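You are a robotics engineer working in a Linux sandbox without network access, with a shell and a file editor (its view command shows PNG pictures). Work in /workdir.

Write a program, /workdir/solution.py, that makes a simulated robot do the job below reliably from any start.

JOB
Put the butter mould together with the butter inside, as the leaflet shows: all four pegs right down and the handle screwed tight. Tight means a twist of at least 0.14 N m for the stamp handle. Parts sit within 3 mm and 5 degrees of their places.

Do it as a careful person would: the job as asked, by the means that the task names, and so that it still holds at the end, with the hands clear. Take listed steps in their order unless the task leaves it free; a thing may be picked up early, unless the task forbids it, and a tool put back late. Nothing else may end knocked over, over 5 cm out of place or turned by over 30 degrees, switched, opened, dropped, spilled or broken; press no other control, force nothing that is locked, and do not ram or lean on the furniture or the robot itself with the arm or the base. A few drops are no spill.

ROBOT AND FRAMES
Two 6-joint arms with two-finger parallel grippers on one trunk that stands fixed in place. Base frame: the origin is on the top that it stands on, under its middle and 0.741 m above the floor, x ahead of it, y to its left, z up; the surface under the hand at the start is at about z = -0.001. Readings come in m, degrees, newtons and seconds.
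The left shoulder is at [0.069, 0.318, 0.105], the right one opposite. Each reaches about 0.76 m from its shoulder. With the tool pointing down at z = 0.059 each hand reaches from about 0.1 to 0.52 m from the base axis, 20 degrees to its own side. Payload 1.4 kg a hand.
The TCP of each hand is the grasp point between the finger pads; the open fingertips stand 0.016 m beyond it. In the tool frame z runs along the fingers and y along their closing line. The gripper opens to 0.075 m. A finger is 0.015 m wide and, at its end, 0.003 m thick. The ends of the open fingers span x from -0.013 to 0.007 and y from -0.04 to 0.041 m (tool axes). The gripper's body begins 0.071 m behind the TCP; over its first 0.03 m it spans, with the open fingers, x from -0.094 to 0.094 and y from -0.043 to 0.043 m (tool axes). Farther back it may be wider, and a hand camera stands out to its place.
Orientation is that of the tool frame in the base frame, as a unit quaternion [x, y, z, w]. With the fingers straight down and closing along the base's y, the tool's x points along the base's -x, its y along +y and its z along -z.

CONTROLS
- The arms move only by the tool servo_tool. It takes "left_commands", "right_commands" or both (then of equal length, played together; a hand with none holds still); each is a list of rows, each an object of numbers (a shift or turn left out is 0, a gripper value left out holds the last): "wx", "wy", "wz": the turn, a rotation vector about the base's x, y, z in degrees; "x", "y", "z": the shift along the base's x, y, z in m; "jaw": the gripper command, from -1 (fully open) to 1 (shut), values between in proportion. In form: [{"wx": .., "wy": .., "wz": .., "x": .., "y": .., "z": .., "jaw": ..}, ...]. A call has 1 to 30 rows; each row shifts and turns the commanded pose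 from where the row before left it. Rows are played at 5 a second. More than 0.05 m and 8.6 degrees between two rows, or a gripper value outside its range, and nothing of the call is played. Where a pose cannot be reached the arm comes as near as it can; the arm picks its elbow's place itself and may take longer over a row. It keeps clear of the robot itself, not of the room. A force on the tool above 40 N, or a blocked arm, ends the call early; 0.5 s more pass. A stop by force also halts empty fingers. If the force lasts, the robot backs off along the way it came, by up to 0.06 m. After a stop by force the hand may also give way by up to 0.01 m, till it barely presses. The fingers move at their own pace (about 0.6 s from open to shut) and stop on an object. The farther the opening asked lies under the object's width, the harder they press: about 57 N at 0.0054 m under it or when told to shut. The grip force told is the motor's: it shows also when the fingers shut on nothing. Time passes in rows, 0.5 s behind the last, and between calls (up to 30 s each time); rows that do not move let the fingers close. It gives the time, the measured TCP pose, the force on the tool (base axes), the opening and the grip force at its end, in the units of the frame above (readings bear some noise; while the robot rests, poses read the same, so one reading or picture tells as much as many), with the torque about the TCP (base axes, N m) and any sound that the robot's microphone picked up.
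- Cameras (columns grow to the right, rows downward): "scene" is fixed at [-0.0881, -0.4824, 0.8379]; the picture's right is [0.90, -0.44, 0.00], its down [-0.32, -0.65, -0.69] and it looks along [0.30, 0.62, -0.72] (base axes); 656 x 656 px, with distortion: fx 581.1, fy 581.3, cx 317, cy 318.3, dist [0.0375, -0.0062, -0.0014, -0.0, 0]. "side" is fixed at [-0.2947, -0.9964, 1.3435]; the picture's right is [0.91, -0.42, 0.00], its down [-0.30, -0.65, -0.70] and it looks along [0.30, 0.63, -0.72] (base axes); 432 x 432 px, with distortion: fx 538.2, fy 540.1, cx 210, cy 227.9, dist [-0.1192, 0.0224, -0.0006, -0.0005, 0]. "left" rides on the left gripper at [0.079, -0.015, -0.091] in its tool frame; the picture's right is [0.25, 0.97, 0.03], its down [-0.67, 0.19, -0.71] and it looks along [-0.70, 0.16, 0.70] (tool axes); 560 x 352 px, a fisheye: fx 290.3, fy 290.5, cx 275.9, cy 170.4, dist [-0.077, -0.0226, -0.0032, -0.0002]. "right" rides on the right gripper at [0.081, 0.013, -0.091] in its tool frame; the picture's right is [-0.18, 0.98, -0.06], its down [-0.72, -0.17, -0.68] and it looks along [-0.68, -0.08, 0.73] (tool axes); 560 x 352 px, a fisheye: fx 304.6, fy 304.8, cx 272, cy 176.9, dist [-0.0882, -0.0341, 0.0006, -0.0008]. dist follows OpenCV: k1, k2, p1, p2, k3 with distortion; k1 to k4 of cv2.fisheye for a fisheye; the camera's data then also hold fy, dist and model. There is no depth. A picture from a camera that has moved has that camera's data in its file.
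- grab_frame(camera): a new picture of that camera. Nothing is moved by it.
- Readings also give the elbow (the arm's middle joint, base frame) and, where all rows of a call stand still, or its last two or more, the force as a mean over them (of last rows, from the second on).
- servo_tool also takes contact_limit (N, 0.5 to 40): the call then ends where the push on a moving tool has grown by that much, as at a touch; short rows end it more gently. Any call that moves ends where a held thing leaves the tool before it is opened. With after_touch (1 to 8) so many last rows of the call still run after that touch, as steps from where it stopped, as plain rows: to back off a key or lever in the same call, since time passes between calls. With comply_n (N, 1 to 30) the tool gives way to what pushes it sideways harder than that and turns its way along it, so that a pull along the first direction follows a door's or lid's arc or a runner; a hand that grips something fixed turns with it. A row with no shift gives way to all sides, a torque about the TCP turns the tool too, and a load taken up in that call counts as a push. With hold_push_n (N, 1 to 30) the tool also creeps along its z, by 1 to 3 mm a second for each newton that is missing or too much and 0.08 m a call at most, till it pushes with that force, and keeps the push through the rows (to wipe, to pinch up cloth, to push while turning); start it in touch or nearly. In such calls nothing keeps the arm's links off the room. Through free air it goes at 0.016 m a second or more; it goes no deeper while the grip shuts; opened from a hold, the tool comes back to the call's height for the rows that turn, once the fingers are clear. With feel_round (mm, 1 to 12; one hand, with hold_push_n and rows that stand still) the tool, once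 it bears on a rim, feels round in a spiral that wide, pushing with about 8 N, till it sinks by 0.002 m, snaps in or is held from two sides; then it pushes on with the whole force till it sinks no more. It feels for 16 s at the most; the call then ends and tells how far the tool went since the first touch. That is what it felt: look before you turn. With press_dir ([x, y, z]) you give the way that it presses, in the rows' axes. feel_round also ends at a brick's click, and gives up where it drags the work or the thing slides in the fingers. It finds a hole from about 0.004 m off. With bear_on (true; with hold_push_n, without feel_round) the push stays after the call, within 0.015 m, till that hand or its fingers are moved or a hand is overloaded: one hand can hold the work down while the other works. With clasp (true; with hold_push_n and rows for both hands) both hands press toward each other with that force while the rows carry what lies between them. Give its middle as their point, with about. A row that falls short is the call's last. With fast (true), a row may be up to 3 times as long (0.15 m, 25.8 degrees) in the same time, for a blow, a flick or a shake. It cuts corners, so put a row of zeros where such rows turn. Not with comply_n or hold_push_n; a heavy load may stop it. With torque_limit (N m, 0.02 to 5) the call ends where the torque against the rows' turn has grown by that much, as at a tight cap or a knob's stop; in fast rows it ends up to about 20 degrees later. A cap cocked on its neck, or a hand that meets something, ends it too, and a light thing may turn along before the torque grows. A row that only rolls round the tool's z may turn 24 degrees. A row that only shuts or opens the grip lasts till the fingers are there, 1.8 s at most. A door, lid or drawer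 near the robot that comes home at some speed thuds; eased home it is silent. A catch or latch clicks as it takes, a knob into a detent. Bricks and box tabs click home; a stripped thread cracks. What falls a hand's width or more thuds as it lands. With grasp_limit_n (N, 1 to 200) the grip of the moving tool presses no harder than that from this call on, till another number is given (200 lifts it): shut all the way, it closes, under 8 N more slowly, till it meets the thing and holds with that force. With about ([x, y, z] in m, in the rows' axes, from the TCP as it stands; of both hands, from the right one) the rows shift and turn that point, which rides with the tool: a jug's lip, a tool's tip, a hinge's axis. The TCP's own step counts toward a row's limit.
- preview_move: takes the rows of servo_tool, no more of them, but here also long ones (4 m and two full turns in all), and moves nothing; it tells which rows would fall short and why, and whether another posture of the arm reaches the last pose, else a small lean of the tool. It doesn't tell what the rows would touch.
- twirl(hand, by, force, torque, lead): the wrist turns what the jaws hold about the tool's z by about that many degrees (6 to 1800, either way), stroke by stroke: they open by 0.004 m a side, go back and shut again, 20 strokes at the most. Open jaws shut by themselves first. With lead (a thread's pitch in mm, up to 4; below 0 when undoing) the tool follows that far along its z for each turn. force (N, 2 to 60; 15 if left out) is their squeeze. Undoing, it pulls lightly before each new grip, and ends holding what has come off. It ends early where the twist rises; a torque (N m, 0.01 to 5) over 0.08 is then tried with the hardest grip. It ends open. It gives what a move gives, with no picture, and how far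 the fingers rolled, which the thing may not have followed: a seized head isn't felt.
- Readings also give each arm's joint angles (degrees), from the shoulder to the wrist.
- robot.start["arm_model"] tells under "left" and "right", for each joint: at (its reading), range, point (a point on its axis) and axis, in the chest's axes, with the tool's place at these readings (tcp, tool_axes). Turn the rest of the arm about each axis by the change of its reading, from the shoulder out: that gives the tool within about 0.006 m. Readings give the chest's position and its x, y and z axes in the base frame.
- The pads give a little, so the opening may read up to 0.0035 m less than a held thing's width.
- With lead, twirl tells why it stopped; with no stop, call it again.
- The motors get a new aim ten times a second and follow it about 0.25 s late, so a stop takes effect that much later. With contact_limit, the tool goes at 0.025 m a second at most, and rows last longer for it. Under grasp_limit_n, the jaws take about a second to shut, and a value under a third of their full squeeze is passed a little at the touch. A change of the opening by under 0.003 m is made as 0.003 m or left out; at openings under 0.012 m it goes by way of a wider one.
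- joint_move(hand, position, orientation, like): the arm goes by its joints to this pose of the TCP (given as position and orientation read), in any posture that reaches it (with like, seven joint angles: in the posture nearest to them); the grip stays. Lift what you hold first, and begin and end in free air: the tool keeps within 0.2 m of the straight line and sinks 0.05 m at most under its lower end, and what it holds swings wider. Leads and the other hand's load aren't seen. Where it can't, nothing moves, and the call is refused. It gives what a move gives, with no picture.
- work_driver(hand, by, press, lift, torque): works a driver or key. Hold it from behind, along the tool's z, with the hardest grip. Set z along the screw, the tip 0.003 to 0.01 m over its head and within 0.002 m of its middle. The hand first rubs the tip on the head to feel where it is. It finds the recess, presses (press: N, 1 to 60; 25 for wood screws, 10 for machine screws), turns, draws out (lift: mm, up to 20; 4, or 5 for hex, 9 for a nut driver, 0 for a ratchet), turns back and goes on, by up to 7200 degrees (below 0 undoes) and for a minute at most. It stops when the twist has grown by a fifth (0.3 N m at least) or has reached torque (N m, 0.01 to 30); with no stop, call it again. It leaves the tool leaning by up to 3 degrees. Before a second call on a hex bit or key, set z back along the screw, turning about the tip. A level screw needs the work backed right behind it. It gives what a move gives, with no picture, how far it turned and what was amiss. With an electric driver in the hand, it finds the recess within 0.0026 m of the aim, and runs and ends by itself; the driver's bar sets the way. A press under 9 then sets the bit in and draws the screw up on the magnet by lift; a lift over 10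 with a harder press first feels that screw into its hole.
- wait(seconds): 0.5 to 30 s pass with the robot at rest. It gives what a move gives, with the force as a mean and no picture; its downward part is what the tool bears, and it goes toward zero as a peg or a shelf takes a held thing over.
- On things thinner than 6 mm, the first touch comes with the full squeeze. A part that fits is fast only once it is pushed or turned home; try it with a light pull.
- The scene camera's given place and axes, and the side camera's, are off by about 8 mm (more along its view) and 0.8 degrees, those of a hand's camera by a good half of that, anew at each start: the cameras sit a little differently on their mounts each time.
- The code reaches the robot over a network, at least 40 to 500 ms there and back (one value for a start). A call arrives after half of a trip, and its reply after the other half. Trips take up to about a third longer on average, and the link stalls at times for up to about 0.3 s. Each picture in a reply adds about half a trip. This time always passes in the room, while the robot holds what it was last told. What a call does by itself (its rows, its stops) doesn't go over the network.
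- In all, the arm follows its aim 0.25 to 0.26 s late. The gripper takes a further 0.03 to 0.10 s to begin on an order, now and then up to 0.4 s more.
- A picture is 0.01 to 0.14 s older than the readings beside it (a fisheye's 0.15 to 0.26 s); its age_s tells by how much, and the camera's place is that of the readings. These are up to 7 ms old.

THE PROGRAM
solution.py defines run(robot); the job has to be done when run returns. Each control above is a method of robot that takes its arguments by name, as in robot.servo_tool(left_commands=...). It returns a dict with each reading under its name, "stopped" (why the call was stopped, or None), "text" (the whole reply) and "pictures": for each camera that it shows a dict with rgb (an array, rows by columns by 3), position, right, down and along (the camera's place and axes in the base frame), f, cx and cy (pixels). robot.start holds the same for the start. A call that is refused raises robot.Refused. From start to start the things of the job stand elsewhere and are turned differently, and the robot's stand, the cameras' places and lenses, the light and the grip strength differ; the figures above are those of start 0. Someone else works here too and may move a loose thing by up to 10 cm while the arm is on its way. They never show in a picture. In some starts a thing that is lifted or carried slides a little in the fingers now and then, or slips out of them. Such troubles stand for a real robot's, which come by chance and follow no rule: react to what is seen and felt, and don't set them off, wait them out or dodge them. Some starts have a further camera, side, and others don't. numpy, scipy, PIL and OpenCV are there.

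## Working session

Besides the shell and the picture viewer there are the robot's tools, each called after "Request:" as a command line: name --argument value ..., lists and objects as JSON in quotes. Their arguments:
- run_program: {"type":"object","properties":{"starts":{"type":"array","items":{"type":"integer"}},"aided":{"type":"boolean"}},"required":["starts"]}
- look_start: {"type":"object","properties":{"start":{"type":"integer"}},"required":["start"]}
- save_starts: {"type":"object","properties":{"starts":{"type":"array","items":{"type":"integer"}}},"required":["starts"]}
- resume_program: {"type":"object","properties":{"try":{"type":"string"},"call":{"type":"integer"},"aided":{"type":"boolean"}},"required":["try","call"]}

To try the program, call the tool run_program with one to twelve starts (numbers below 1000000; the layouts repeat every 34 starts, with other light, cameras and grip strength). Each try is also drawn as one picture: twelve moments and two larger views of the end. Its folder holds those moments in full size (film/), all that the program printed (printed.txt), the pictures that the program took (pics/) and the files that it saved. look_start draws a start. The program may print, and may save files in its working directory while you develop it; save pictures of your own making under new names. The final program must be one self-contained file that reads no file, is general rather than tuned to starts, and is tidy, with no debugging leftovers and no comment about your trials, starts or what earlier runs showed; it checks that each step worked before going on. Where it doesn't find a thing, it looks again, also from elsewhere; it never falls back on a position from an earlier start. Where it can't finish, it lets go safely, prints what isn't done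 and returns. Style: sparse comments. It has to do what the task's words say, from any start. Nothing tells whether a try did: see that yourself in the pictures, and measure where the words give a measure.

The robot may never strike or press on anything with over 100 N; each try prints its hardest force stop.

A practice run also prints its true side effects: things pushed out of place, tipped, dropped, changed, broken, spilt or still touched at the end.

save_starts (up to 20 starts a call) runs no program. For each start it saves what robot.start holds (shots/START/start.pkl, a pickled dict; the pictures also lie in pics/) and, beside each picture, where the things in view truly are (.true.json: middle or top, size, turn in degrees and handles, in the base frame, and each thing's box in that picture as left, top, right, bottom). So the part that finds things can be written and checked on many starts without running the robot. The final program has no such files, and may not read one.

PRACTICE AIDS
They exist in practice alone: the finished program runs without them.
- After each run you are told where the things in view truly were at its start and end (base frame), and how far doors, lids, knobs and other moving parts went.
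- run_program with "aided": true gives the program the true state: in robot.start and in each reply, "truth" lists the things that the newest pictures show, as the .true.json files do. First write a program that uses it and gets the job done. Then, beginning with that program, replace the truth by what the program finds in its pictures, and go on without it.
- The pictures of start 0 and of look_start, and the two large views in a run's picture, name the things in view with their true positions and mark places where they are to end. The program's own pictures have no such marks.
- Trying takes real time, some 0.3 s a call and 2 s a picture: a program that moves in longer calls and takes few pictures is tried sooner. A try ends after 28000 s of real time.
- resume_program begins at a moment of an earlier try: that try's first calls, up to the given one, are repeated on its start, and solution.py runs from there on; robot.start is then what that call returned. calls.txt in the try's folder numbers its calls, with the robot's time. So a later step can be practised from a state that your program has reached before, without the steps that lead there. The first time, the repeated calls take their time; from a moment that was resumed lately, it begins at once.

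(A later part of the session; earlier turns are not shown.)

```bash
cd /workdir && wc -l src/*.py && cat src/a_geom.py src/d_kin.py src/e_arm.py
```

```text
  206 src/a_geom.py
   55 src/b_shapes.py
   99 src/c_fit.py
   63 src/d_kin.py
  278 src/e_arm.py
  216 src/g_scene.py
  104 src/h_search.py
  222 src/i_survey.py
  138 src/k_plan.py
   47 src/kin.py
  326 src/m_job.py
  157 src/z_dev.py
 1911 total
"""Assembles the butter mould. Lengths are in mm and angles in degrees unless named otherwise."""
import itertools

import cv2
import numpy as np
from scipy.optimize import least_squares
from scipy.spatial import ConvexHull
from scipy.spatial.transform import Rotation

X, Y, Z = np.eye(3)
RAD = np.pi / 180
HANDS = ("left", "right")


# ---------------------------------------------------------------- geometry

def rot(v):
    return cv2.Rodrigues(np.asarray(v, float) * RAD)[0]


def rotvec(R):
    return Rotation.from_matrix(R).as_rotvec() / RAD


def pose(p=(0, 0, 0), R=None):
    T = np.eye(4)
    T[:3, 3] = p
    if R is not None:
        T[:3, :3] = R
    return T


def turn(v):
    return pose(R=rot(v))


def flat(x, y, z, yaw):
    return pose((x, y, z), rot(Z * yaw))


def inv(T):
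    return pose(-T[:3, 3] @ T[:3, :3], T[:3, :3].T)


def apply(T, points):
    return np.asarray(points, float) @ T[:3, :3].T + T[:3, 3]


def twist(d):
    return pose(d[:3], rot(d[3:]))


def offset(A, B):
    """Shift and turn that lead from pose A to pose B, in the axes of A."""
    D = inv(A) @ B
    return np.r_[D[:3, 3], rotvec(D[:3, :3])]


def norm(v):
    return np.linalg.norm(v, axis=-1)


def unit(v):
    return v / np.maximum(norm(v), 1e-12)[..., None]


def heading(v):
    return np.arctan2(v[1], v[0]) / RAD


def angle(a, b):
    return np.arccos(np.clip(unit(a) @ unit(b), -1, 1)) / RAD


class Solid:
    """Convex hull of some points, with its face planes and its edges."""

    def __init__(self, points, paint=None):
        self.points = points = np.asarray(points, float)
        self.paint = paint
        hull = ConvexHull(points)
        self.planes = np.unique(hull.equations.round(6), axis=0)
        ends, sides = [], []
        for i, around in enumerate(hull.neighbors):
            for k, j in enumerate(around):
                if i < j and hull.equations[i, :3] @ hull.equations[j, :3] < 1 - 1e-7:
                    ends.append(np.delete(hull.simplices[i], k))
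                    sides.append(hull.equations[[i, j], :3])
        self.ends, self.sides = np.array(ends), np.array(sides)
        self.centre = (points.min(0) + points.max(0)) / 2
        self.radius = norm(points - self.centre).max()

    def distance(self, points):
        return (points @ self.planes[:, :3].T + self.planes[:, 3]).max(-1)

    def hides(self, eye, points, grow):
        rays = points - eye
        hidden = norm(np.cross(unit(rays), self.centre - eye)) < self.radius + max(grow, 0)
        if hidden.any():
            slope = rays[hidden] @ self.planes[:, :3].T + 1e-12
            t = (grow - self.planes[:, :3] @ eye - self.planes[:, 3]) / slope
            enter = np.where(slope < 0, t, 0).max(1).clip(0)
            hidden[hidden] = enter < np.where(slope > 0, t, 1).min(1).clip(None, 1)
        return hidden


def box(x, y, z, paint=None):
    x, y = [(-a, a) if np.isscalar(a) else a for a in (x, y)]
    return Solid(list(itertools.product(x, y, z)), paint)


def ring(radius, z, x=0, count=24):
    a = np.arange(count) * 2 * np.pi / count
    return np.c_[x + radius * np.cos(a), radius * np.sin(a), np.full(count, z)]


def lathe(profile, paint=None):
    return Solid(np.vstack([ring(r, z) for r, z in profile]), paint)


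class Shape:
    """A rigid thing: convex solids, and marks (closed outlines drawn on upward faces)."""

    def __init__(self, solids, marks=()):
        self.solids = solids
        self.ends = np.vstack([s.points[s.ends] for s in solids]
                              + [np.stack([m, np.roll(m, 1, 0)], 1) for m in marks])
        self.sides = np.vstack([s.sides for s in solids] + [np.tile(Z, (len(m), 2, 1)) for m in marks])
        bend = (self.sides[:, 0] * self.sides[:, 1]).sum(1)
        self.mark = bend > 1 - 1e-9
        self.sharp = (bend < 0.5) | self.mark
        self.points = np.vstack([s.points for s in solids])
        self.centre = (self.points.min(0) + self.points.max(0)) / 2
        self.radius = norm(self.points - self.centre).max()
        rim = np.vstack([self.points, self.ends.mean(1)])
        self.outposts = rim[np.unique((rim / 12).round(), axis=0, return_index=True)[1]]

    def distance(self, points):
        return np.min([s.distance(points) for s in self.solids], 0)

    def gap(self, points):
        """Like distance, but closer to the truth round corners."""
        boxes = [norm(points - points.clip(s.points.min(0), s.points.max(0))) for s in self.solids]
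        planes = [s.distance(points) for s in self.solids]
        return np.where(np.greater(planes, 0), np.maximum(boxes, planes), planes).min(0)

    def hides(self, eye, points, grow):
        return np.any([s.hides(eye, points, grow) for s in self.solids], 0)

    def edges(self, eye, step):
        """Points on the edges seen from eye, step radians apart: place, normal, whether on an outline."""
        a, b = self.ends[:, 0], self.ends[:, 1]
        front = np.einsum("eki,ei->ek", self.sides, eye - a) > 0
        outline = front[:, 0] != front[:, 1]
        span = norm(unit(a - eye) - unit(b - eye)) * (outline | front[:, 0] & self.sharp)
        total = np.cumsum(span)
        at = np.arange(step / 2, total[-1], step)
        e = np.searchsorted(total, at)
        points = b[e] + (a - b)[e] * ((total[e] - at) / span[e])[:, None]
        u, v = self.sides[e, 0], self.sides[e, 1]
        normals = unit(np.cross(points - eye, (b - a)[e]))
        normals *= np.where((normals * (u + v)).sum(1) < 0, -1, 1)[:, None]
        past = unit(u - v) * 0.3
        seam = np.minimum(self.distance(points + past), self.distance(points - past)) < -0.01
        keep = ~seam & ~self.hides(eye, points, -0.05)
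        return points[keep], normals[keep], outline[e][keep], e[keep]


class Picture:
    def __init__(self, data):
        self.rgb = np.asarray(data["rgb"], np.uint8)
        axes = Rotation.from_matrix(np.c_[data["right"], data["down"], data["along"]]).as_matrix()
        self.pose = pose(np.asarray(data["position"]) * 1000, axes)
        self.f = data["f"]
        self.scale = np.array([data["f"], data.get("fy", data["f"])])
        self.middle = np.array([data["cx"], data["cy"]])
        self.dist = np.asarray(data.get("dist", np.zeros(5)), float)
        self.fisheye = data.get("model") == "fisheye"
        self.smooth = cv2.GaussianBlur(self.rgb.astype(np.float32), (0, 0), 0.6)

    def project(self, points):
        """Pixels of points in the camera's axes, and which of them lie in the picture."""
        x, y, z = np.moveaxis(points, -1, 0)
        r = np.hypot(x, y) + 1e-9
        theta = np.arctan2(r, z)
        k = self.dist
        if self.fisheye:
            s = theta * np.polyval([*k[::-1], 1], np.minimum(theta, 1.15) ** 2) / r
            u, v = x * s, y * s
        else:
            x, y = x / np.maximum(z, 1e-6), y / np.maximum(z, 1e-6)
            r2 = np.minimum(x * x + y * y, 4)
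            s = 1 + r2 * (k[0] + r2 * (k[1] + r2 * k[4]))
            u = x * s + 2 * k[2] * x * y + k[3] * (r2 + 2 * x * x)
            v = y * s + 2 * k[3] * x * y + k[2] * (r2 + 2 * y * y)
        uv = np.stack([u, v], -1) * self.scale + self.middle
        size = np.array(self.rgb.shape[1::-1])
        inside = (theta < 1.08) & (uv > 1).all(-1) & (uv < size - 2).all(-1)
        if self.fisheye:
            inside &= norm(uv - self.middle) < 0.49 * size[0]
        return uv, inside

    def sample(self, image, points):
        uv, inside = self.project(points)
        values = cv2.remap(image, uv.astype(np.float32), None, cv2.INTER_LINEAR, borderMode=cv2.BORDER_REPLICATE)
        return values, inside


# ---------------------------------------------------------------- the arms' kinematics
# Joints, alike for both arms: swing, shoulder, elbow, wrist pitch, wrist lean, roll. At zero the tool points down.

DOWN = np.diag([-1.0, 1.0, -1.0])
FOOT = {"left": np.array([60.0, 300, 105]), "right": np.array([60.0, -300, 105])}
AXES = np.array([Z, Y, Y, Y, X, Z])
LINKS = np.array([[20, 0, 0], [0, 0, 264], [245, 0, 60], [0, 0, -74], [0, 0, 0], [-44, 0, -166.3]])
MASSES = np.array([0, 1.3, 1.0, 0.45, 0.35, 0.8])
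LOW = np.array([-140, -80, -69, -176, -86, -116.0])
HIGH = np.array([140, 116, 83, -3.5, 86, 116.0])


def spin(axis, degrees):
    K = np.cross(np.eye(3), axis)
    a = np.asarray(degrees)[..., None, None] * RAD
    return np.eye(3) + np.sin(a) * K + (1 - np.cos(a)) * (K @ K)


def skeleton(hand, q):
    """The poses of the links' far ends, for any array of joint angles."""
    R, p = np.eye(3), FOOT[hand]
    links = np.zeros(q.shape + (4, 4))
    for i in range(6):
        R = R @ spin(AXES[i], q[..., i])
        p = p + R @ LINKS[i]
        links[..., i, :3, :3], links[..., i, :3, 3], links[..., i, 3, 3] = R, p, 1
    return links


def forward(hand, q):
    return skeleton(hand, q)[..., 5, :, :] @ pose(R=DOWN)


def joint_lines(hand, q):
    """Each joint's place and axis, and the middle of the link that it carries."""
    links = skeleton(hand, q)
    spans, axes = [np.einsum("...ij,...j->...i", links[..., :3, :3], v) for v in (LINKS, AXES)]
    return links[..., :3, 3] - spans, axes, links[..., :3, 3] - spans / 2


def weight_torques(hand, q):
    places, axes, middles = joint_lines(hand, q)
    beyond = np.triu(np.tile(MASSES, (6, 1)))
    moment = beyond @ middles - beyond.sum(1)[:, None] * places
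    return (np.cross(moment, -9.81e-3 * Z) * axes).sum(-1)


def inverse(hand, T):
    R = T[..., :3, :3] @ DOWN
    wrist = T[..., :3, 3] - R @ LINKS[5] - FOOT[hand]
    swing = np.arctan2(wrist[..., 1], wrist[..., 0])
    R = spin(Z, -swing / RAD) @ R
    pitch = np.arctan2(R[..., 0, 2], R[..., 2, 2])
    lean = -np.arcsin(R[..., 1, 2].clip(-1, 1))
    roll = np.arctan2(R[..., 1, 0], R[..., 1, 1])
    out = norm(wrist[..., :2]) - LINKS[3, 2] * np.sin(pitch) - LINKS[0, 0]
    up = wrist[..., 2] - LINKS[3, 2] * np.cos(pitch)
    a, b, c = norm(LINKS[1]), norm(LINKS[2]), np.hypot(out, up)
    shoulder = np.arctan2(out, up) - np.arccos(np.clip((a * a + c * c - b * b) / (2 * a * c), -1, 1))
    elbow = np.arccos(np.clip((c * c - a * a - b * b) / (2 * a * b), -1, 1)) - np.arctan2(LINKS[2, 0], LINKS[2, 2])
    return np.stack([swing, shoulder, elbow, pitch - shoulder - elbow, lean, roll], -1) / RAD


# ---------------------------------------------------------------- one arm

LAG = np.array([0.4, 0.95, 0.9, 0.75, 0.75, 0.65])  # a moving joint trails its command by this much
BREAKAWAY = np.array([0.5, 1.0, 1.0, 0.85, 0.8, 0.6])
PLAY = np.array([0.17, 0.06, 0.02, 0.02, 0.05, 0.04])
MOST_LEAD = np.array([1, 1, 1, 5, 5, 2])
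STIFFNESS = np.array([80, 80, 80, 10, 10, 10]) * RAD
TUCKED = np.array([0, -10, -15, -6, 0, 0.0])
REST = np.array([0, 25.4, -16.3, -8.4, 0, 0])  # the posture in which the position reads true

# An arm's errors by row: joint zeros, sag per N m, sine and cosine terms, foot, tool, reading at rest.
ERROR_MEAN = np.array([[0, 0, 0, 0, 0, 0], [0, 0.03, 0.02, 0.23, 0.05, 0], [0, 0, 0, 0, 0, 0], [0, 0, 0, 0, 0, 0],
                       [0, 0, 5, 0, -0.5, 0], [0, 0, 0, 0, 0, 0], [0, 0, -5, 0, 0, 0]])
ERROR_SPREAD = np.array([[1, 1.5, 1.5, 4, 4, 4], [0, 0.05, 0.05, 0.15, 0.15, 0], [0.7] * 6, [0.7] * 6,
                         [2, 2, 6, 0.5, 0.6, 0], [0.6, 0.6, 0.6, 0.2, 0.2, 0.2], [2, 2, 6, 0, 0, 0]])

# Balls (x, y, z, radius) that cover a finger, the rest of the hand, and the links by their number.
FINGER_BALLS = np.array([(2.5, 1, 12, 3), (-5.5, 1.5, 10, 3), (1, 2.5, 2, 4.5), (-12, 3, 2, 4), (0, 4, -11, 5.5),
                         (-21, 4, -7, 4.5), (-30, 6, -17, 6), (-3, 8, -30, 9), (-41, 9, -31, 9), (-55, 13, -48, 12),
                         (-85, 13, -60, 12), (-6, 13, -56, 12), (-30, 13, -52, 12)])
HAND_BALLS = np.array([(x, y, -84, 25) for x in (-18, -70) for y in (-40, 0, 40)]
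                      + [(-44, 0, -115, 36), (-44, 0, -160, 38), (10, 0, -118, 14), (45, 0, -110, 16)])
LINK_BALLS = [(3, (68, 0, 0), 46), (3, (0, 0, 74), 48), (2, (-70, 0, 0), 42), (2, (-140, 0, 0), 42),
              (2, (-200, 0, -10), 50), (1, (0, 0, 0), 52), (1, (0, 0, -70), 42), (1, (0, 0, -130), 36),
              (1, (0, 0, -190), 40), (0, (0, 0, 0), 48), (0, (-20, 0, -60), 48)]


class Trouble(Exception):
    pass


class Lost(Trouble):
    def __init__(self, thing):
        super().__init__(f"the {thing.kind} is not where it was")
        self.thing = thing


def true_pose(hand, errors, q):
    zero, sag, sine, cosine, foot, tool, _ = errors
    q = q + zero + sag * weight_torques(hand, q) + sine * np.sin(q * RAD) + cosine * (np.cos(q * RAD) - 1)
    return pose(FOOT[hand]) @ twist(foot) @ pose(-FOOT[hand]) @ forward(hand, q) @ twist(tool)


def reading_shift(hand, errors):
    return (true_pose(hand, errors, REST) - forward(hand, REST))[:3, 3] + errors[6, :3]


class Arm:
    """Poses are in the base frame, shifted so that the table's top is at z = 0."""

    def __init__(self, robot, hand):
        self.robot, self.hand = robot, hand
        self.outward = 1 if hand == "left" else -1
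        self.parking = TUCKED + (65 * self.outward, 0, 0, 0, 0, 0)
        self.errors = ERROR_MEAN
        self.slack = pose()  # what the latest picture adds to the model
        self.way = np.zeros(6)  # where each joint stands in its play
        self.doubt = np.full(6, 0.1)  # variance of the command as it is known here
        self.load = self.grip_width = 0.0
        self.held = self.mount = None
        self.note(robot.start)
        self.command = self.read

    def note(self, reply):
        self.reply = reply
        position, orientation, width = [reply[f"{self.hand}_{name}"] for name in ("position", "orientation", "width")]
        self.read = pose(np.multiply(position, 1000), Rotation.from_quat(orientation).as_matrix())
        self.width, self.torque = width * 1000, reply[f"{self.hand}_torque"][2]
        self.shift = reading_shift(self.hand, self.errors)
        self.motors = self.angles(self.read)

    def angles(self, read):
        return inverse(self.hand, pose(-self.shift) @ read)

    @property
    def q(self):
        return self.motors - PLAY * self.way

    def place(self, q):
        return self.slack @ true_pose(self.hand, self.errors, q)

    def world(self):
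        return self.place(self.q)

    def solve(self, T):
        q = wanted = inverse(self.hand, T)
        for _ in range(4):
            q = q + wanted - inverse(self.hand, self.place(q))
        return q

    def reach(self, T):
        """Like solve, but leans the tool outward where the wrist cannot bend far enough."""
        T = T.copy()
        q = self.solve(T)
        for _ in range(6):
            excess = (q[..., 3] - HIGH[3] + 0.5).clip(0, 20)
            if excess.max() < 0.2:
                break
            T[..., :3, :3] = spin(Z, q[..., 0]) @ spin(Y, -excess) @ spin(Z, -q[..., 0]) @ T[..., :3, :3]
            q = self.solve(T)
        return q

    def jacobian(self, tip):
        """Motion of a point of the tool for one degree of each joint."""
        places, axes, _ = joint_lines(self.hand, self.q + self.errors[0])
        return np.vstack([np.cross(axes, apply(self.world(), tip) - places).T * RAD, axes.T])

    def strain(self, force):
        """How far the command has to lead the joints for the tool to exert a force."""
        return force @ self.jacobian(PAD)[:3] / RAD / 1000 / STIFFNESS

    def balls(self, q, width):
        fingers = [(FINGER_BALLS + (0, width / 2, 0, 0)) * (1, side, 1, 1) for side in SIGNS]
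        local = np.vstack(fingers + [HAND_BALLS, np.r_[apply(self.mount, -8 * Z), 20]])
        tool = self.place(q)
        links = skeleton(self.hand, q + self.errors[0])
        centres = [local[:, :3] @ tool[:, :3, :3].swapaxes(1, 2) + tool[:, None, :3, 3]]
        centres += [(links[:, i, :3] @ np.r_[at, 1])[:, None] for i, at, _ in LINK_BALLS]
        return np.concatenate(centres, 1), np.r_[local[:, 3], [r for *_, r in LINK_BALLS]]

    def cargo(self):
        return apply(self.held.T, self.held.shape.outposts) if self.held else None

    def calibrate(self, sightings, board, spread):
        """Fits the errors to tool poses seen from the board. Returns the board's pose and the worst misfit."""
        reads, ways, seen, weights = [np.array(a) for a in zip(*sightings)]

        def unpack(x):
            return ERROR_MEAN + ERROR_SPREAD * x[3:].reshape(-1, 6), board @ flat(*x[:2] * spread, 0, x[2] * spread / 5)

        def misfit(x):
            errors, placed = unpack(x)
            q = inverse(self.hand, pose(-reading_shift(self.hand, errors)) @ reads) - PLAY * ways
            D = np.linalg.inv(placed @ seen) @ true_pose(self.hand, errors, q)
            return np.r_[np.einsum("nij,nj->ni", weights, np.c_[D[:, :3, 3], rotvec(D[:, :3, :3])]).ravel(), x]

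        result = least_squares(misfit, np.zeros(3 + ERROR_MEAN.size), method="lm", ftol=1e-3)
        self.errors, board = unpack(result.x)
        self.slack = pose()
        self.note(self.reply)
        return board, norm(result.fun[:6 * len(reads)].reshape(-1, 6)).max()

    def servo(self, rows, **options):
        before = self.motors
        self.note(self.robot.servo_tool(**{f"{self.hand}_commands": rows}, **options))
        self.way = (self.way + (self.motors - before) / 0.17).clip(-1, 1)
        done = not self.reply["stopped"] and "short" not in self.reply["text"]
        if not done:
            self.command, self.doubt = self.read, np.full(6, 4.0)
        if self.held and self.width < self.grip_width / 2:
            raise Lost(self.let_go())
        return done

    def play(self, joints, **options):
        """Commands these joint angles, a row each. Tells whether all were played."""
        rows, poses = [], [self.command]
        for T in pose(self.shift) @ forward(self.hand, np.clip(joints, LOW - 1, HIGH + 1)):
            step = np.r_[T[:3, 3] - poses[-1][:3, 3], rotvec(T[:3, :3] @ poses[-1][:3, :3].T)]
            count = int(max(norm(step[:3]) / 48, norm(step[3:]) / 8.4)) + 1
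            step /= count
            for rest in range(count - 1, -1, -1):
                rows.append(dict(zip(("x", "y", "z", "wx", "wy", "wz"), np.r_[step[:3] / 1000, step[3:]].tolist())))
                poses.append(pose(T[:3, 3] - rest * step[:3], rot(-rest * step[3:]) @ T[:3, :3]))
        for first in range(0, len(rows), 30):
            self.command = poses[min(first + 30, len(rows))]
            if not self.servo(rows[first:first + 30], **options):
                return False
        return True

    def follow(self, path, pace=30.0, free=True, urge=0.0, **options):
        """Moves through joint angles at pace mm a row, leading each joint by its friction."""
        corners = np.vstack([self.q, path])
        tools = forward(self.hand, corners)
        steps = []
        for a, b, A, B in zip(corners, corners[1:], tools, tools[1:]):
            d = offset(A, B)
            count = int(max(norm(d[:3]), 4.2 * norm(d[3:]), 4.2 * abs(b - a).max()) / pace) + 1
            steps += list(np.linspace(a, b, count + 1)[1:])
        anchor, lead, run, joints = corners[0], np.zeros(6), np.zeros(6), []
        for q in steps:
            moved = (q - anchor) * (abs(q - anchor) > 0.12)
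            run = np.where(moved * run < 0, 0, run) + moved
            anchor, lead = anchor + moved, np.sign(run) * (LAG + PLAY)
            joints += [q + lead] if joints else [corners[0] + lead, q + lead]
        carry = self.strain(Z * self.load)
        if not self.play(np.array(joints + joints[-1:]) + carry + urge, **options):
            return False
        self.way = np.where(abs(run) > 0.8, np.sign(run), self.way)
        if free:
            surplus = self.angles(self.command) - self.motors - np.sign(run) * LAG - carry
            gain = self.doubt / (self.doubt + 0.06) * (abs(run) > 1.5 + 2 * np.sqrt(self.doubt))
            self.command = pose(self.shift) @ forward(self.hand, self.angles(self.command) - gain * surplus)
            self.doubt = self.doubt * (1 - gain) + 0.001
            self.surplus = surplus * (gain > 0)  #DEV
        return True

    def line(self, goal, pace=6.0, free=True):
        start = self.world()
        d = offset(start, goal)
        shares = np.linspace(0, 1, int(max(norm(d[:3]), 3 * norm(d[3:])) / pace * 1.1) + 2)[1:]
        return self.follow(self.reach(np.array([start @ twist(d * s) for s in shares])), 1.5 * pace, free)

    def push(self, goal, pace, patience):
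        """Works toward a pose in touch with things. Joints that fall behind are led farther."""
        start, urge = self.world(), np.zeros(6)
        d, way = offset(start, goal), unit((goal - start)[:3, 3])
        for share in np.linspace(0, 1, int(norm(d[:3]) / pace) + 2)[1:]:
            aim = start @ twist(d * share)
            q = self.solve(aim)
            for _ in range(patience):
                if not self.follow([q], 3, False, urge):
                    return False
                urge = (urge + 0.8 * (q - self.q) * (abs(q - self.q) > 0.3)).clip(-MOST_LEAD, MOST_LEAD)
                log("  push", self.miss(aim, PAD), urge, self.reply[self.hand + "_force"])  #DEV
                if (aim - self.world())[:3, 3] @ way < 2.2:
                    break
            else:
                return False
        return True

    def dip(self, tip, depth):
        """The turn of the shoulder that lowers a point of the tool. One joint alone moves it smoothly."""
        return np.eye(6)[1] * depth / -self.jacobian(tip)[2, 1]

    def step(self, change, urge=0.0):
        """Turns some joints by a little. The others are left unstrained, so that their friction holds them."""
        way = np.sign(change)
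        aim = np.where(way != 0, self.q + change + way * (BREAKAWAY + PLAY), self.motors)
        aim = aim + self.strain(Z * self.load) + urge
        return self.play(np.array([(self.angles(self.command) + aim) / 2, aim, aim, aim]))

    def miss(self, goal, tip):
        T = self.world()
        return np.r_[apply(goal, tip) - apply(T, tip), rotvec(goal[:3, :3] @ T[:3, :3].T)]

    def settle(self, goal, tolerance, tip=(0, 0, 0), axes=np.eye(3), tries=8):
        """Brings a point of the tool within a tolerance along and about some axes, moving as few joints as will do."""
        scale = np.kron(np.eye(2), axes.T) / np.asarray(tolerance, float)[:, None]
        urge = np.zeros(6)
        for _ in range(tries):
            miss, J = scale @ self.miss(goal, tip), scale @ self.jacobian(tip)
            if abs(miss).max() < 1:
                return True
            options = []
            for chosen in list(itertools.product((0, 1), repeat=6))[1:]:
                A = J * chosen
                change = np.linalg.solve(A.T @ A + 0.02 * np.eye(6), A.T @ miss)
                change = np.clip(change, LOW - self.q, HIGH - self.q) * chosen
                options.append((norm(miss - A @ change) ** 2 + 0.15 ** 2 * (A * A).sum(), change))
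            before, change = self.q, min(options, key=lambda option: option[0])[1]
            if not self.step(change, urge):
                break
            short = before + change - self.q
            urge = (urge + 0.5 * short * (abs(short) > 0.25)).clip(-0.7, 0.7)
        return abs(scale @ self.miss(goal, tip)).max() < 1

    def open(self, width=75.0, rows=2, **options):
        self.servo([{"jaw": float(np.clip(1 - width / 37.5, -1, 1))}] * rows, **options)

    def grip(self, force=200, width=0.0):
        self.open(width, 4, grasp_limit_n=force)
        self.grip_width = self.width

    def grip_softly(self, width):
        """The opening bounds the squeeze, since the force limit may be passed at the touch."""
        for under in (2.7, 3.2, 3.7, 4.4, 5.2):
            self.open(width + 6)
            self.grip(5, width - under)
            log("soft", self.width, self.reply[f"{self.hand}_grasp_force"])  #DEV
            if self.reply[f"{self.hand}_grasp_force"] > 4:
                return

    def let_go(self):
        part, self.held, self.load = self.held, None, 0.0
        part.rest(None, part.world())
        return part
```

```bash
cd /workdir && cat src/g_scene.py src/k_plan.py
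```

```text
# ---------------------------------------------------------------- the things on the table

POLE = Shape([lathe([(52, 0), (52, 38), (34, 80)]), Solid(np.vstack([ring(24, 70), ring(32, 600, -190)]))])


def level(shift, yaw, give=0.0):
    """Spread of a thing that stands on a level face."""
    return shift, shift, give, give, give, yaw


class Thing:
    """T is its pose on what carries it: another thing, an arm, or the table (None)."""

    def __init__(self, kind, T, parent=None, spread=None):
        self.kind, self.shape = kind, SHAPES[kind]
        self.rest(parent, T, spread)

    def rest(self, parent, T, spread=None):
        """From now on the thing is expected within a spread of this pose."""
        self.parent, self.T, self.expected, self.spread = parent, T, T, spread

    def world(self):
        return self.parent.world() @ self.T if self.parent else self.T

    def centre(self):
        return apply(self.world(), self.shape.centre)

    def root(self):
        return self.parent.root() if isinstance(self.parent, Thing) else self


class View:
    """A picture, and how the arms stood when it was taken."""

    def __init__(self, data, arms, arm=None):
        self.picture, self.arm = Picture(data), arm
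        if arm:
            self.read, self.way, self.width, self.slack = arm.read, arm.way, arm.width, arm.slack
        else:
            self.slack = pose(Z * ERROR_MEAN[4, 2])
        self.postures = [(a, a.q, a.width) for a in arms]
        self.paints = None

    def mount(self):
        return self.arm.mount if self.arm else pose()

    def unslacked(self):
        if not self.arm:
            return self.picture.pose
        return true_pose(self.arm.hand, self.arm.errors, self.arm.angles(self.read) - PLAY * self.way)

    def eye(self):
        return self.slack @ self.unslacked() @ self.mount()


def gripper(tool, width, traced=False):
    fingers = [Node(tool, pose(Y * s * width / 2), FINGERS[s], margin=0 if traced else 1.2, traced=traced) for s in SIGNS]
    return [tool, Node(tool, pose(), PALM, traced=False)] + fingers


class Match:
    """Fits the things named in spreads to a view, starting from guesses. The other things only hide them."""

    def __init__(self, view, things, spreads, doubt, reaches, guesses=()):
        self.view, self.spreads = view, spreads
        tool = Node(None, inv(view.mount()))
        self.slack = Node(tool, pose(), spread=doubt)
        self.nodes = {view.arm: tool, None: Node(self.slack, inv(view.slack @ view.unslacked()))}
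        pivots = [self.slack]

        def node(thing):
            if thing not in self.nodes:
                if isinstance(thing, Arm):
                    self.nodes[thing] = Node(node(None), thing.world())
                else:
                    T = guesses[thing] if thing in guesses else thing.T
                    about = pose(PAD if thing.parent is view.arm is not None else apply(T, thing.shape.centre))
                    pivots.append(Node(node(thing.parent), about, spread=spreads.get(thing)))
                    if thing.parent and thing not in guesses:
                        pivots[-1].prior = thing.expected @ inv(T) @ about
                    self.nodes[thing] = Node(pivots[-1], inv(about) @ T, thing.shape, margin=2 * (thing not in spreads),
                                             traced=thing in spreads)
            return self.nodes[thing]

        shapes = [node(t) for t in things] + (gripper(tool, view.width) if view.arm else [])
        fit(view.picture, pivots + shapes, reaches)

    def pose(self, thing):
        return self.nodes[thing].parent.T @ self.nodes[thing].T

    def support(self, *things):
        """The share of the things' outlines that the picture shows."""
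        nodes = [self.nodes[t] for t in things]
        return sum(n.support * (n.count + 1) for n in nodes) / (sum(n.count for n in nodes) + 4)

    def colour(self, thing):
        """The share of a thing's rim that has its paint."""
        picture = self.view.picture
        points, normals = self.nodes[thing].outline
        if not len(points):
            return 0.0
        u, v = picture.project(unit(points) - 2.5 * normals / picture.f)[0].round().astype(int).T
        shares = paint_shares(self.view)[thing.shape.solids[0].paint]
        return float(shares[v.clip(0, shares.shape[0] - 1), u.clip(0, shares.shape[1] - 1)].mean())

    def tool(self):
        return inv(self.slack.T @ self.nodes[None].T)

    def accept(self):
        for thing in self.spreads:
            thing.T = self.pose(thing)
        self.view.slack = self.tool() @ inv(self.view.unslacked())


class Scene:
    def __init__(self, robot):
        self.robot = robot
        self.arms = [Arm(robot, hand) for hand in HANDS]
        self.things = []
        self.random = np.random.default_rng(0)
        for arm in self.arms:
            data = robot.start["pictures"].get(arm.hand) or robot.grab_frame(camera=arm.hand)["pictures"][arm.hand]
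            arm.mount = inv(arm.read) @ Picture(data).pose

    def view(self, camera):
        arm = next((a for a in self.arms if a.hand == camera), None)
        return View(self.robot.grab_frame(camera=camera)["pictures"][camera], self.arms, arm)

    def family(self, root):
        return sorted((t for t in self.things if t.root() is root), key=lambda t: t is not root)

    def distance(self, points, ignore=(), table=True):
        """How far points are from the table and from what stands on it."""
        result = np.minimum(points[..., 2] + 130 * (not table), 130)
        standing = [(t.shape, t.world()) for t in self.things if t not in ignore and not isinstance(t.parent, Arm)]
        for shape, T in standing + [(POLE, pose())]:
            local = apply(inv(T), points)
            near = norm(local - local.clip(shape.points.min(0), shape.points.max(0))) < result
            result[near] = np.minimum(result[near], shape.gap(local[near]))
        return result

    def clearance(self, arm, q, width, ignore=(), load=None, parked=False):
        """The least room round the arm, and round points that it carries, in each posture."""
        centres, radii = arm.balls(q, width)
        room = (self.distance(centres[:, :-2], ignore) - radii[:-2]).min(1)
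        other = self.arms[arm is self.arms[0]]
        far, far_radii = other.balls((other.parking if parked else other.q)[None], other.width)
        room = np.minimum(room, (norm(centres[:, :, None] - far) - radii[:, None] - far_radii).min((1, 2)))
        hand = slice(0, -len(LINK_BALLS))
        own = norm(centres[:, hand, None] - centres[:, None, -5:]) - radii[hand, None] - radii[-5:]
        room = np.minimum(room, 2 * own.min((1, 2)))
        if load is not None:
            points = np.array([apply(T, load) for T in arm.place(q)])
            own = norm(points[:, :, None] - centres[:, None, -5:]) - radii[-5:]
            room = np.min([room, self.distance(points, ignore).min(1), own.min((1, 2))], 0)
        return room

    def route(self, arm, goal, margin=25):
        """Joint angles that lead to the goal with room to spare, or None."""
        def raised(q, by):
            return np.clip(q + (0, -by, 0, by, 0, 0), np.minimum(LOW, q), np.maximum(HIGH - 1, q))

        def tucked(q):
            return TUCKED + q * (1, 0, 0, 0, 0, 1)

        start = arm.q
        lifts = sorted(itertools.product((0, 7, 15, 28), repeat=2), key=sum)
        paths = [[start, raised(start, a), raised(goal, b), goal] for a, b in lifts]
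        paths += [[*path[:2], tucked(start), tucked(goal), *path[2:]] for path in paths]
        detours = (start + goal) / 2 + self.random.normal((0, -15, 0, 0, 0, 0), (25, 15, 20, 20, 25, 40), (120, 6))
        paths += [[start, q, goal] for q in detours.clip(LOW + 3, HIGH - 3)]
        best, chosen = -0.6 * margin, None
        for tried, path in enumerate(paths):
            q = np.vstack([np.linspace(a, b, int(abs(b - a).max() / 3) + 2) for a, b in zip(path, path[1:])])
            room = self.clearance(arm, q, arm.width, load=arm.cargo())
            gone = np.r_[0, np.cumsum(abs(np.diff(q, axis=0)).max(1))]
            needed = np.minimum(np.minimum(room[0] + 0.5 * gone, room[-1] + 0.5 * (gone[-1] - gone)) - 2, margin)
            spare = (room - needed).min()
            if spare > best and room.min() > min(room[0], room[-1], 8) - 2:
                best, chosen = spare, np.array(path[1:])
            if best >= -margin * (tried > 30):
                break
        return chosen

    def travel(self, arm, goal, margin=25):
        path = self.route(arm, goal, margin)
        if path is None:
            log("NOWAY", arm.q, goal, self.clearance(arm, np.array([arm.q, goal]), arm.width, load=arm.cargo()))  #DEV
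            raise Trouble("no free way for the arm")
        done = arm.follow(path, 22 if arm.held else 32)
        arm.slack = pose()
        if not done:
            raise Trouble("the arm was stopped on its way")

    def park(self, arm):
        if abs(arm.q - arm.parking).max() > 5:
            self.travel(arm, arm.parking)

    def viewpoints(self, arm, target, near, count):
        """Postures from which the hand's camera sees a point past the fingers, the close and steep ones first."""
        def gazes():
            tools = forward(arm.hand, q + arm.errors[0])
            return (tools @ arm.mount)[:, :3, 3], tools[:, :3, :3] @ unit(np.array([-0.5, 0, 1]))

        q = self.random.uniform((0, -50, -62, -75, -60, -112), (0, 60, 65, -5, 60, 112), (30000, 6))
        eyes, gaze = gazes()
        hits = eyes + gaze * (target - eyes)[:, 2:] / gaze[:, 2:]
        q[:, 0] = (heading(target - FOOT[arm.hand]) - heading((hits - FOOT[arm.hand]).T) + 180) % 360 - 180
        eyes, gaze = gazes()
        rays, far = unit(target - eyes), norm(target - eyes)
        ahead = (rays * gaze).sum(1)
        good = (ahead > 0.96) & (far > near) & (rays[:, 2] < -0.45) & (eyes[:, 2] > 190) & (abs(q[:, 0]) < 130)
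        q = q[good][np.argsort((far + 400 * rays[:, 2] - 2500 * ahead)[good])][:4 * count]
        return q[self.clearance(arm, q, 75, load=arm.cargo()) > 50][:count] if len(q) else q


# ---------------------------------------------------------------- choosing a hand and a grasp

ASKEW = 100  # the cost of a grasp that is only good for moving a part to a better place


class Handling:
    """How a kind of part is taken. Grasps are tool poses in the part's frame; turns leave the part as it is."""

    def __init__(self, width, points, tilts, step, weight, draw, best_tilt=0, symmetry=None, skews=(0,)):
        self.width, self.weight, self.draw = width, weight, draw
        self.turns = np.array([turn(Z * a) for a in range(0, 360, symmetry or step)])
        options = list(itertools.product(range(0, 360, step), points, skews, tilts))
        self.grasps = np.array([turn(Z * a) @ pose(point, rot(X * skew) @ rot(Y * tilt) @ DOWN) @ pose(-PAD)
                                for a, point, skew, tilt in options])
        rank, skew, tilt = np.array([(points.index(point), skew, tilt) for _, point, skew, tilt in options]).T
        end_on = np.exp(-((tilt + 42) / 16) ** 2) * (len(self.turns) > 2)  # the camera looks along a round part
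        self.costs = 0.5 * rank + ASKEW * (skew != 0) + abs(skew) / 3 + (3 * (tilt - best_tilt) / tilts[0]) ** 2 + 8 * end_on


HANDLING = {
    "long side": Handling(14, [(-18, 0, 44), (5, 0, 44), (30, 0, 44)], range(-60, 41, 10), 180, 0.8, 16),
    "end piece": Handling(12, [(-8, 0, 47), (-16, 0, 50), (4, 0, 48)], range(-60, 31, 10), 180, 0.55, 16),
    "peg": Handling(14, [(0, 0, 60)], range(-60, 41, 10), 30, 0.05, 34, -8),
    "butter": Handling(52, [(0, 0, 35)], range(-50, 31, 10), 180, 2.2, 10, skews=(0, -10, 10, -20, 20)),
    "stamp": Handling(12, [(0, 0, 26.5)], range(-50, 31, 10), 30, 0.6, 10, symmetry=180),
    "handle": Handling(34, [(0, 0, 36)], range(-135, 136, 5), 30, 0.2, 10, skews=(0, -25, 25, -45, 45)),
}

# For each kind: how far out it meets the rim, how well it is aimed, how it may lie once seated, and how it has to.
FITS = {
    "long side": (11.5, (0.9, 0.5, 1.2, 1.5, 1, 0.4), (3, 0.7, 0.1, 0.3, 0.1, 0.6), (6, 2.5, 2, 3, 2, 2.5)),
    "end piece": (34, (1.5, 0.8, 0.5, 0.6, 1.5, 0.7), (3, 0.8, 0.1, 0.1, 0.3, 1.5), (2.5, 2.5, 2, 2, 3, 3)),
    "peg": (30, (0.5, 0.5, 1, 1.2, 1.2, 10), (0.5, 0.5, 0.2, 1, 1, 0), (2.5, 2.5, 2, 5, 5, 180)),
    "butter": (54, (0.8, 0.8, 1.5, 2, 2, 0.8), (1.5, 1.5, 0.2, 0.2, 0.2, 1.5), (6, 6, 4, 6, 5, 6)),
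    "stamp": (10, (0.5, 0.6, 1.2, 1.5, 1.2, 0.5), (1.5, 1.5, 0.2, 0.3, 0.3, 2), (3.5, 3.5, 2.5, 4, 3, 4.5)),
    "handle": (5.5, (0.5, 0.5, 1, 1.5, 1.5, 10), (0.5, 0.5, 0.5, 1, 1, 0), (2.5, 2.5, 3, 6, 6, 180)),
    "table": (0, (4, 4, 2, 2, 2, 6), None, None),
}


class Seat:
    """A place for a kind of part on a base, or on the table. The part comes from the side that way points to."""

    def __init__(self, kind, base, T, way=Z, part=None):
        self.kind, self.base, self.T, self.way, self.part = kind, base, T, way, part
        self.rim, self.aim, self.spread, self.allowed = FITS[kind if base else "table"]
        self.root, self.via, self.filled = base and base.root(), self, False
        self.fall = 40 if base and kind == "butter" else 0  # the fingers do not fit in beside the butter

    def frame(self):
        return self.base.world() if self.base else pose()

    def tool(self, shift, lean=0 * Z):
        return self.frame() @ pose(self.T[:3, 3] + shift, rot(lean) @ self.T[:3, :3]) @ inv(self.part.T)

    def miss(self):
        T = inv(self.frame()) @ self.part.world()
        return np.r_[T[:3, 3] - self.T[:3, 3], rotvec(T[:3, :3] @ self.T[:3, :3].T)]

    def out(self):
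        return self.miss()[:3] @ self.way

    def entered(self):
        aside = self.miss() - np.r_[self.way * self.out(), 0, 0, 0]
        return -8 < self.out() < max(self.rim - 3, 4) and norm(aside[:3]) < 7 and norm(aside[3:5]) < 12


class Planner(Lookout):
    def strains(self, arm, part, tools, shifts, opening):
        """The cost of each tool pose, moved through these shifts; infinite where it cannot be done."""
        cost = np.zeros(len(tools))
        postures = [arm.solve(pose(shift) @ tools) for shift in shifts]
        for q in postures:
            spare = np.minimum(q - LOW, HIGH - q) / (6, 6, 6, 3, 10, 6)
            cost += np.where(spare.min(1) > 0.15, ((2 - spare).clip(0) ** 2).sum(1) / 2 + (q[:, 4] / 45) ** 2, np.inf)
        for q, margin in zip(postures + [None], (0, 0, 10)):
            able = np.isfinite(cost)
            if able.any():
                q = q[able] if not margin else arm.reach(pose(Z * 60) @ tools[able])
                room = self.clearance(arm, q, opening, [part], parked=True) - margin
                cost[able] += np.where(room > 0, (1 - room / 6).clip(0) ** 2 * 4, np.inf)
        return cost / len(shifts)

    def grasps(self, arm, part, at):
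        """The different grasps by which an arm can take a part from a pose, and their costs."""
        how = HANDLING[part.kind]
        tools = at @ how.grasps
        usable = (abs(tools[:, 2, 1]) < 0.35) & (tools[:, 2, 2] < -0.3)
        cost = np.full(len(tools), np.inf)
        if usable.any():
            cost[usable] = self.strains(arm, part, tools[usable], [0 * Z, how.draw * Z], how.width + 8)
        alike = (cost + how.costs).reshape(len(how.turns), -1)
        best = (alike.argmin(0) * alike.shape[1] + np.arange(alike.shape[1]))[np.isfinite(alike.min(0))]
        return how.grasps[best], alike.ravel()[best]

    def carry(self, arm, part, grasps, costs, seat):
        """The cheapest way for one arm to bring a part to a seat: cost, grasp, the part's turn."""
        how, frame = HANDLING[part.kind], seat.frame()
        if not len(grasps):
            return np.inf, None, None
        tools = (frame @ seat.T @ how.turns[:, None] @ grasps).reshape(-1, 4, 4)
        shifts = np.outer((seat.fall, seat.rim + 4), frame[:3, :3] @ seat.way)
        cost = self.strains(arm, part, tools, shifts, how.width + 6).reshape(len(how.turns), -1) + costs
        turned, grasp = np.unravel_index(cost.argmin(), cost.shape)
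        return cost.min() + norm(FOOT[arm.hand] - tools[0, :3, 3]) / 300, grasps[grasp], how.turns[turned]

    def direct(self, part, at, seat):
        """The cheapest way for either arm to bring a part from a pose to a seat: cost, grasp, arm."""
        options = [(*self.carry(arm, part, *self.grasps(arm, part, at), seat)[:2], arm) for arm in self.tuned]
        cost, grasp, arm = min(options, key=lambda option: option[0])
        return cost if cost < ASKEW else np.inf, grasp, arm

    def free_spots(self, part, count=8):
        spots = np.mgrid[140:500:30, -330:331:30, 0:1].reshape(3, -1).T.astype(float)
        room = self.distance(spots + Z * 10, [part], table=False) - part.shape.radius
        room = np.min([room] + [norm((spots - foot)[:, :2]) - 150 for foot in FOOT.values()], 0)
        merit = np.where(room > 8, np.minimum(room, 60) - norm(spots - (300, 0, 0)) / 8, -np.inf)
        for _ in range(count):
            if np.isfinite(merit.max()):
                yield spots[merit.argmax()]
                merit[norm(spots - spots[merit.argmax()]) < 85] = -np.inf

    def stopover(self, part, holds, seat):
        """The best place on the table for changing the grasp, given each arm's grasps: cost, grasp, arm, place."""
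        best = np.inf, None, None, None
        turns = HANDLING[part.kind].turns
        for spot, rest in itertools.product(self.free_spots(part), RESTS[part.kind]):
            for yaw in range(0, 360 // len(turns) if rest[2, 2] > 0.9 else 360, 30):
                place = Seat(part.kind, None, flat(*spot, yaw) @ rest, part=part)
                cost, grasp, arm = min(((*self.carry(arm, part, *hold, place)[:2], arm) for arm, hold in holds.items()),
                                       key=lambda option: option[0])
                if cost < best[0]:
                    cost += min(1.5 * self.direct(part, place.T, seat)[0], 60 + norm(spot - (300, 0, 0)) / 10)
                if cost < best[0]:
                    best = cost, grasp, arm, place
        return best
```

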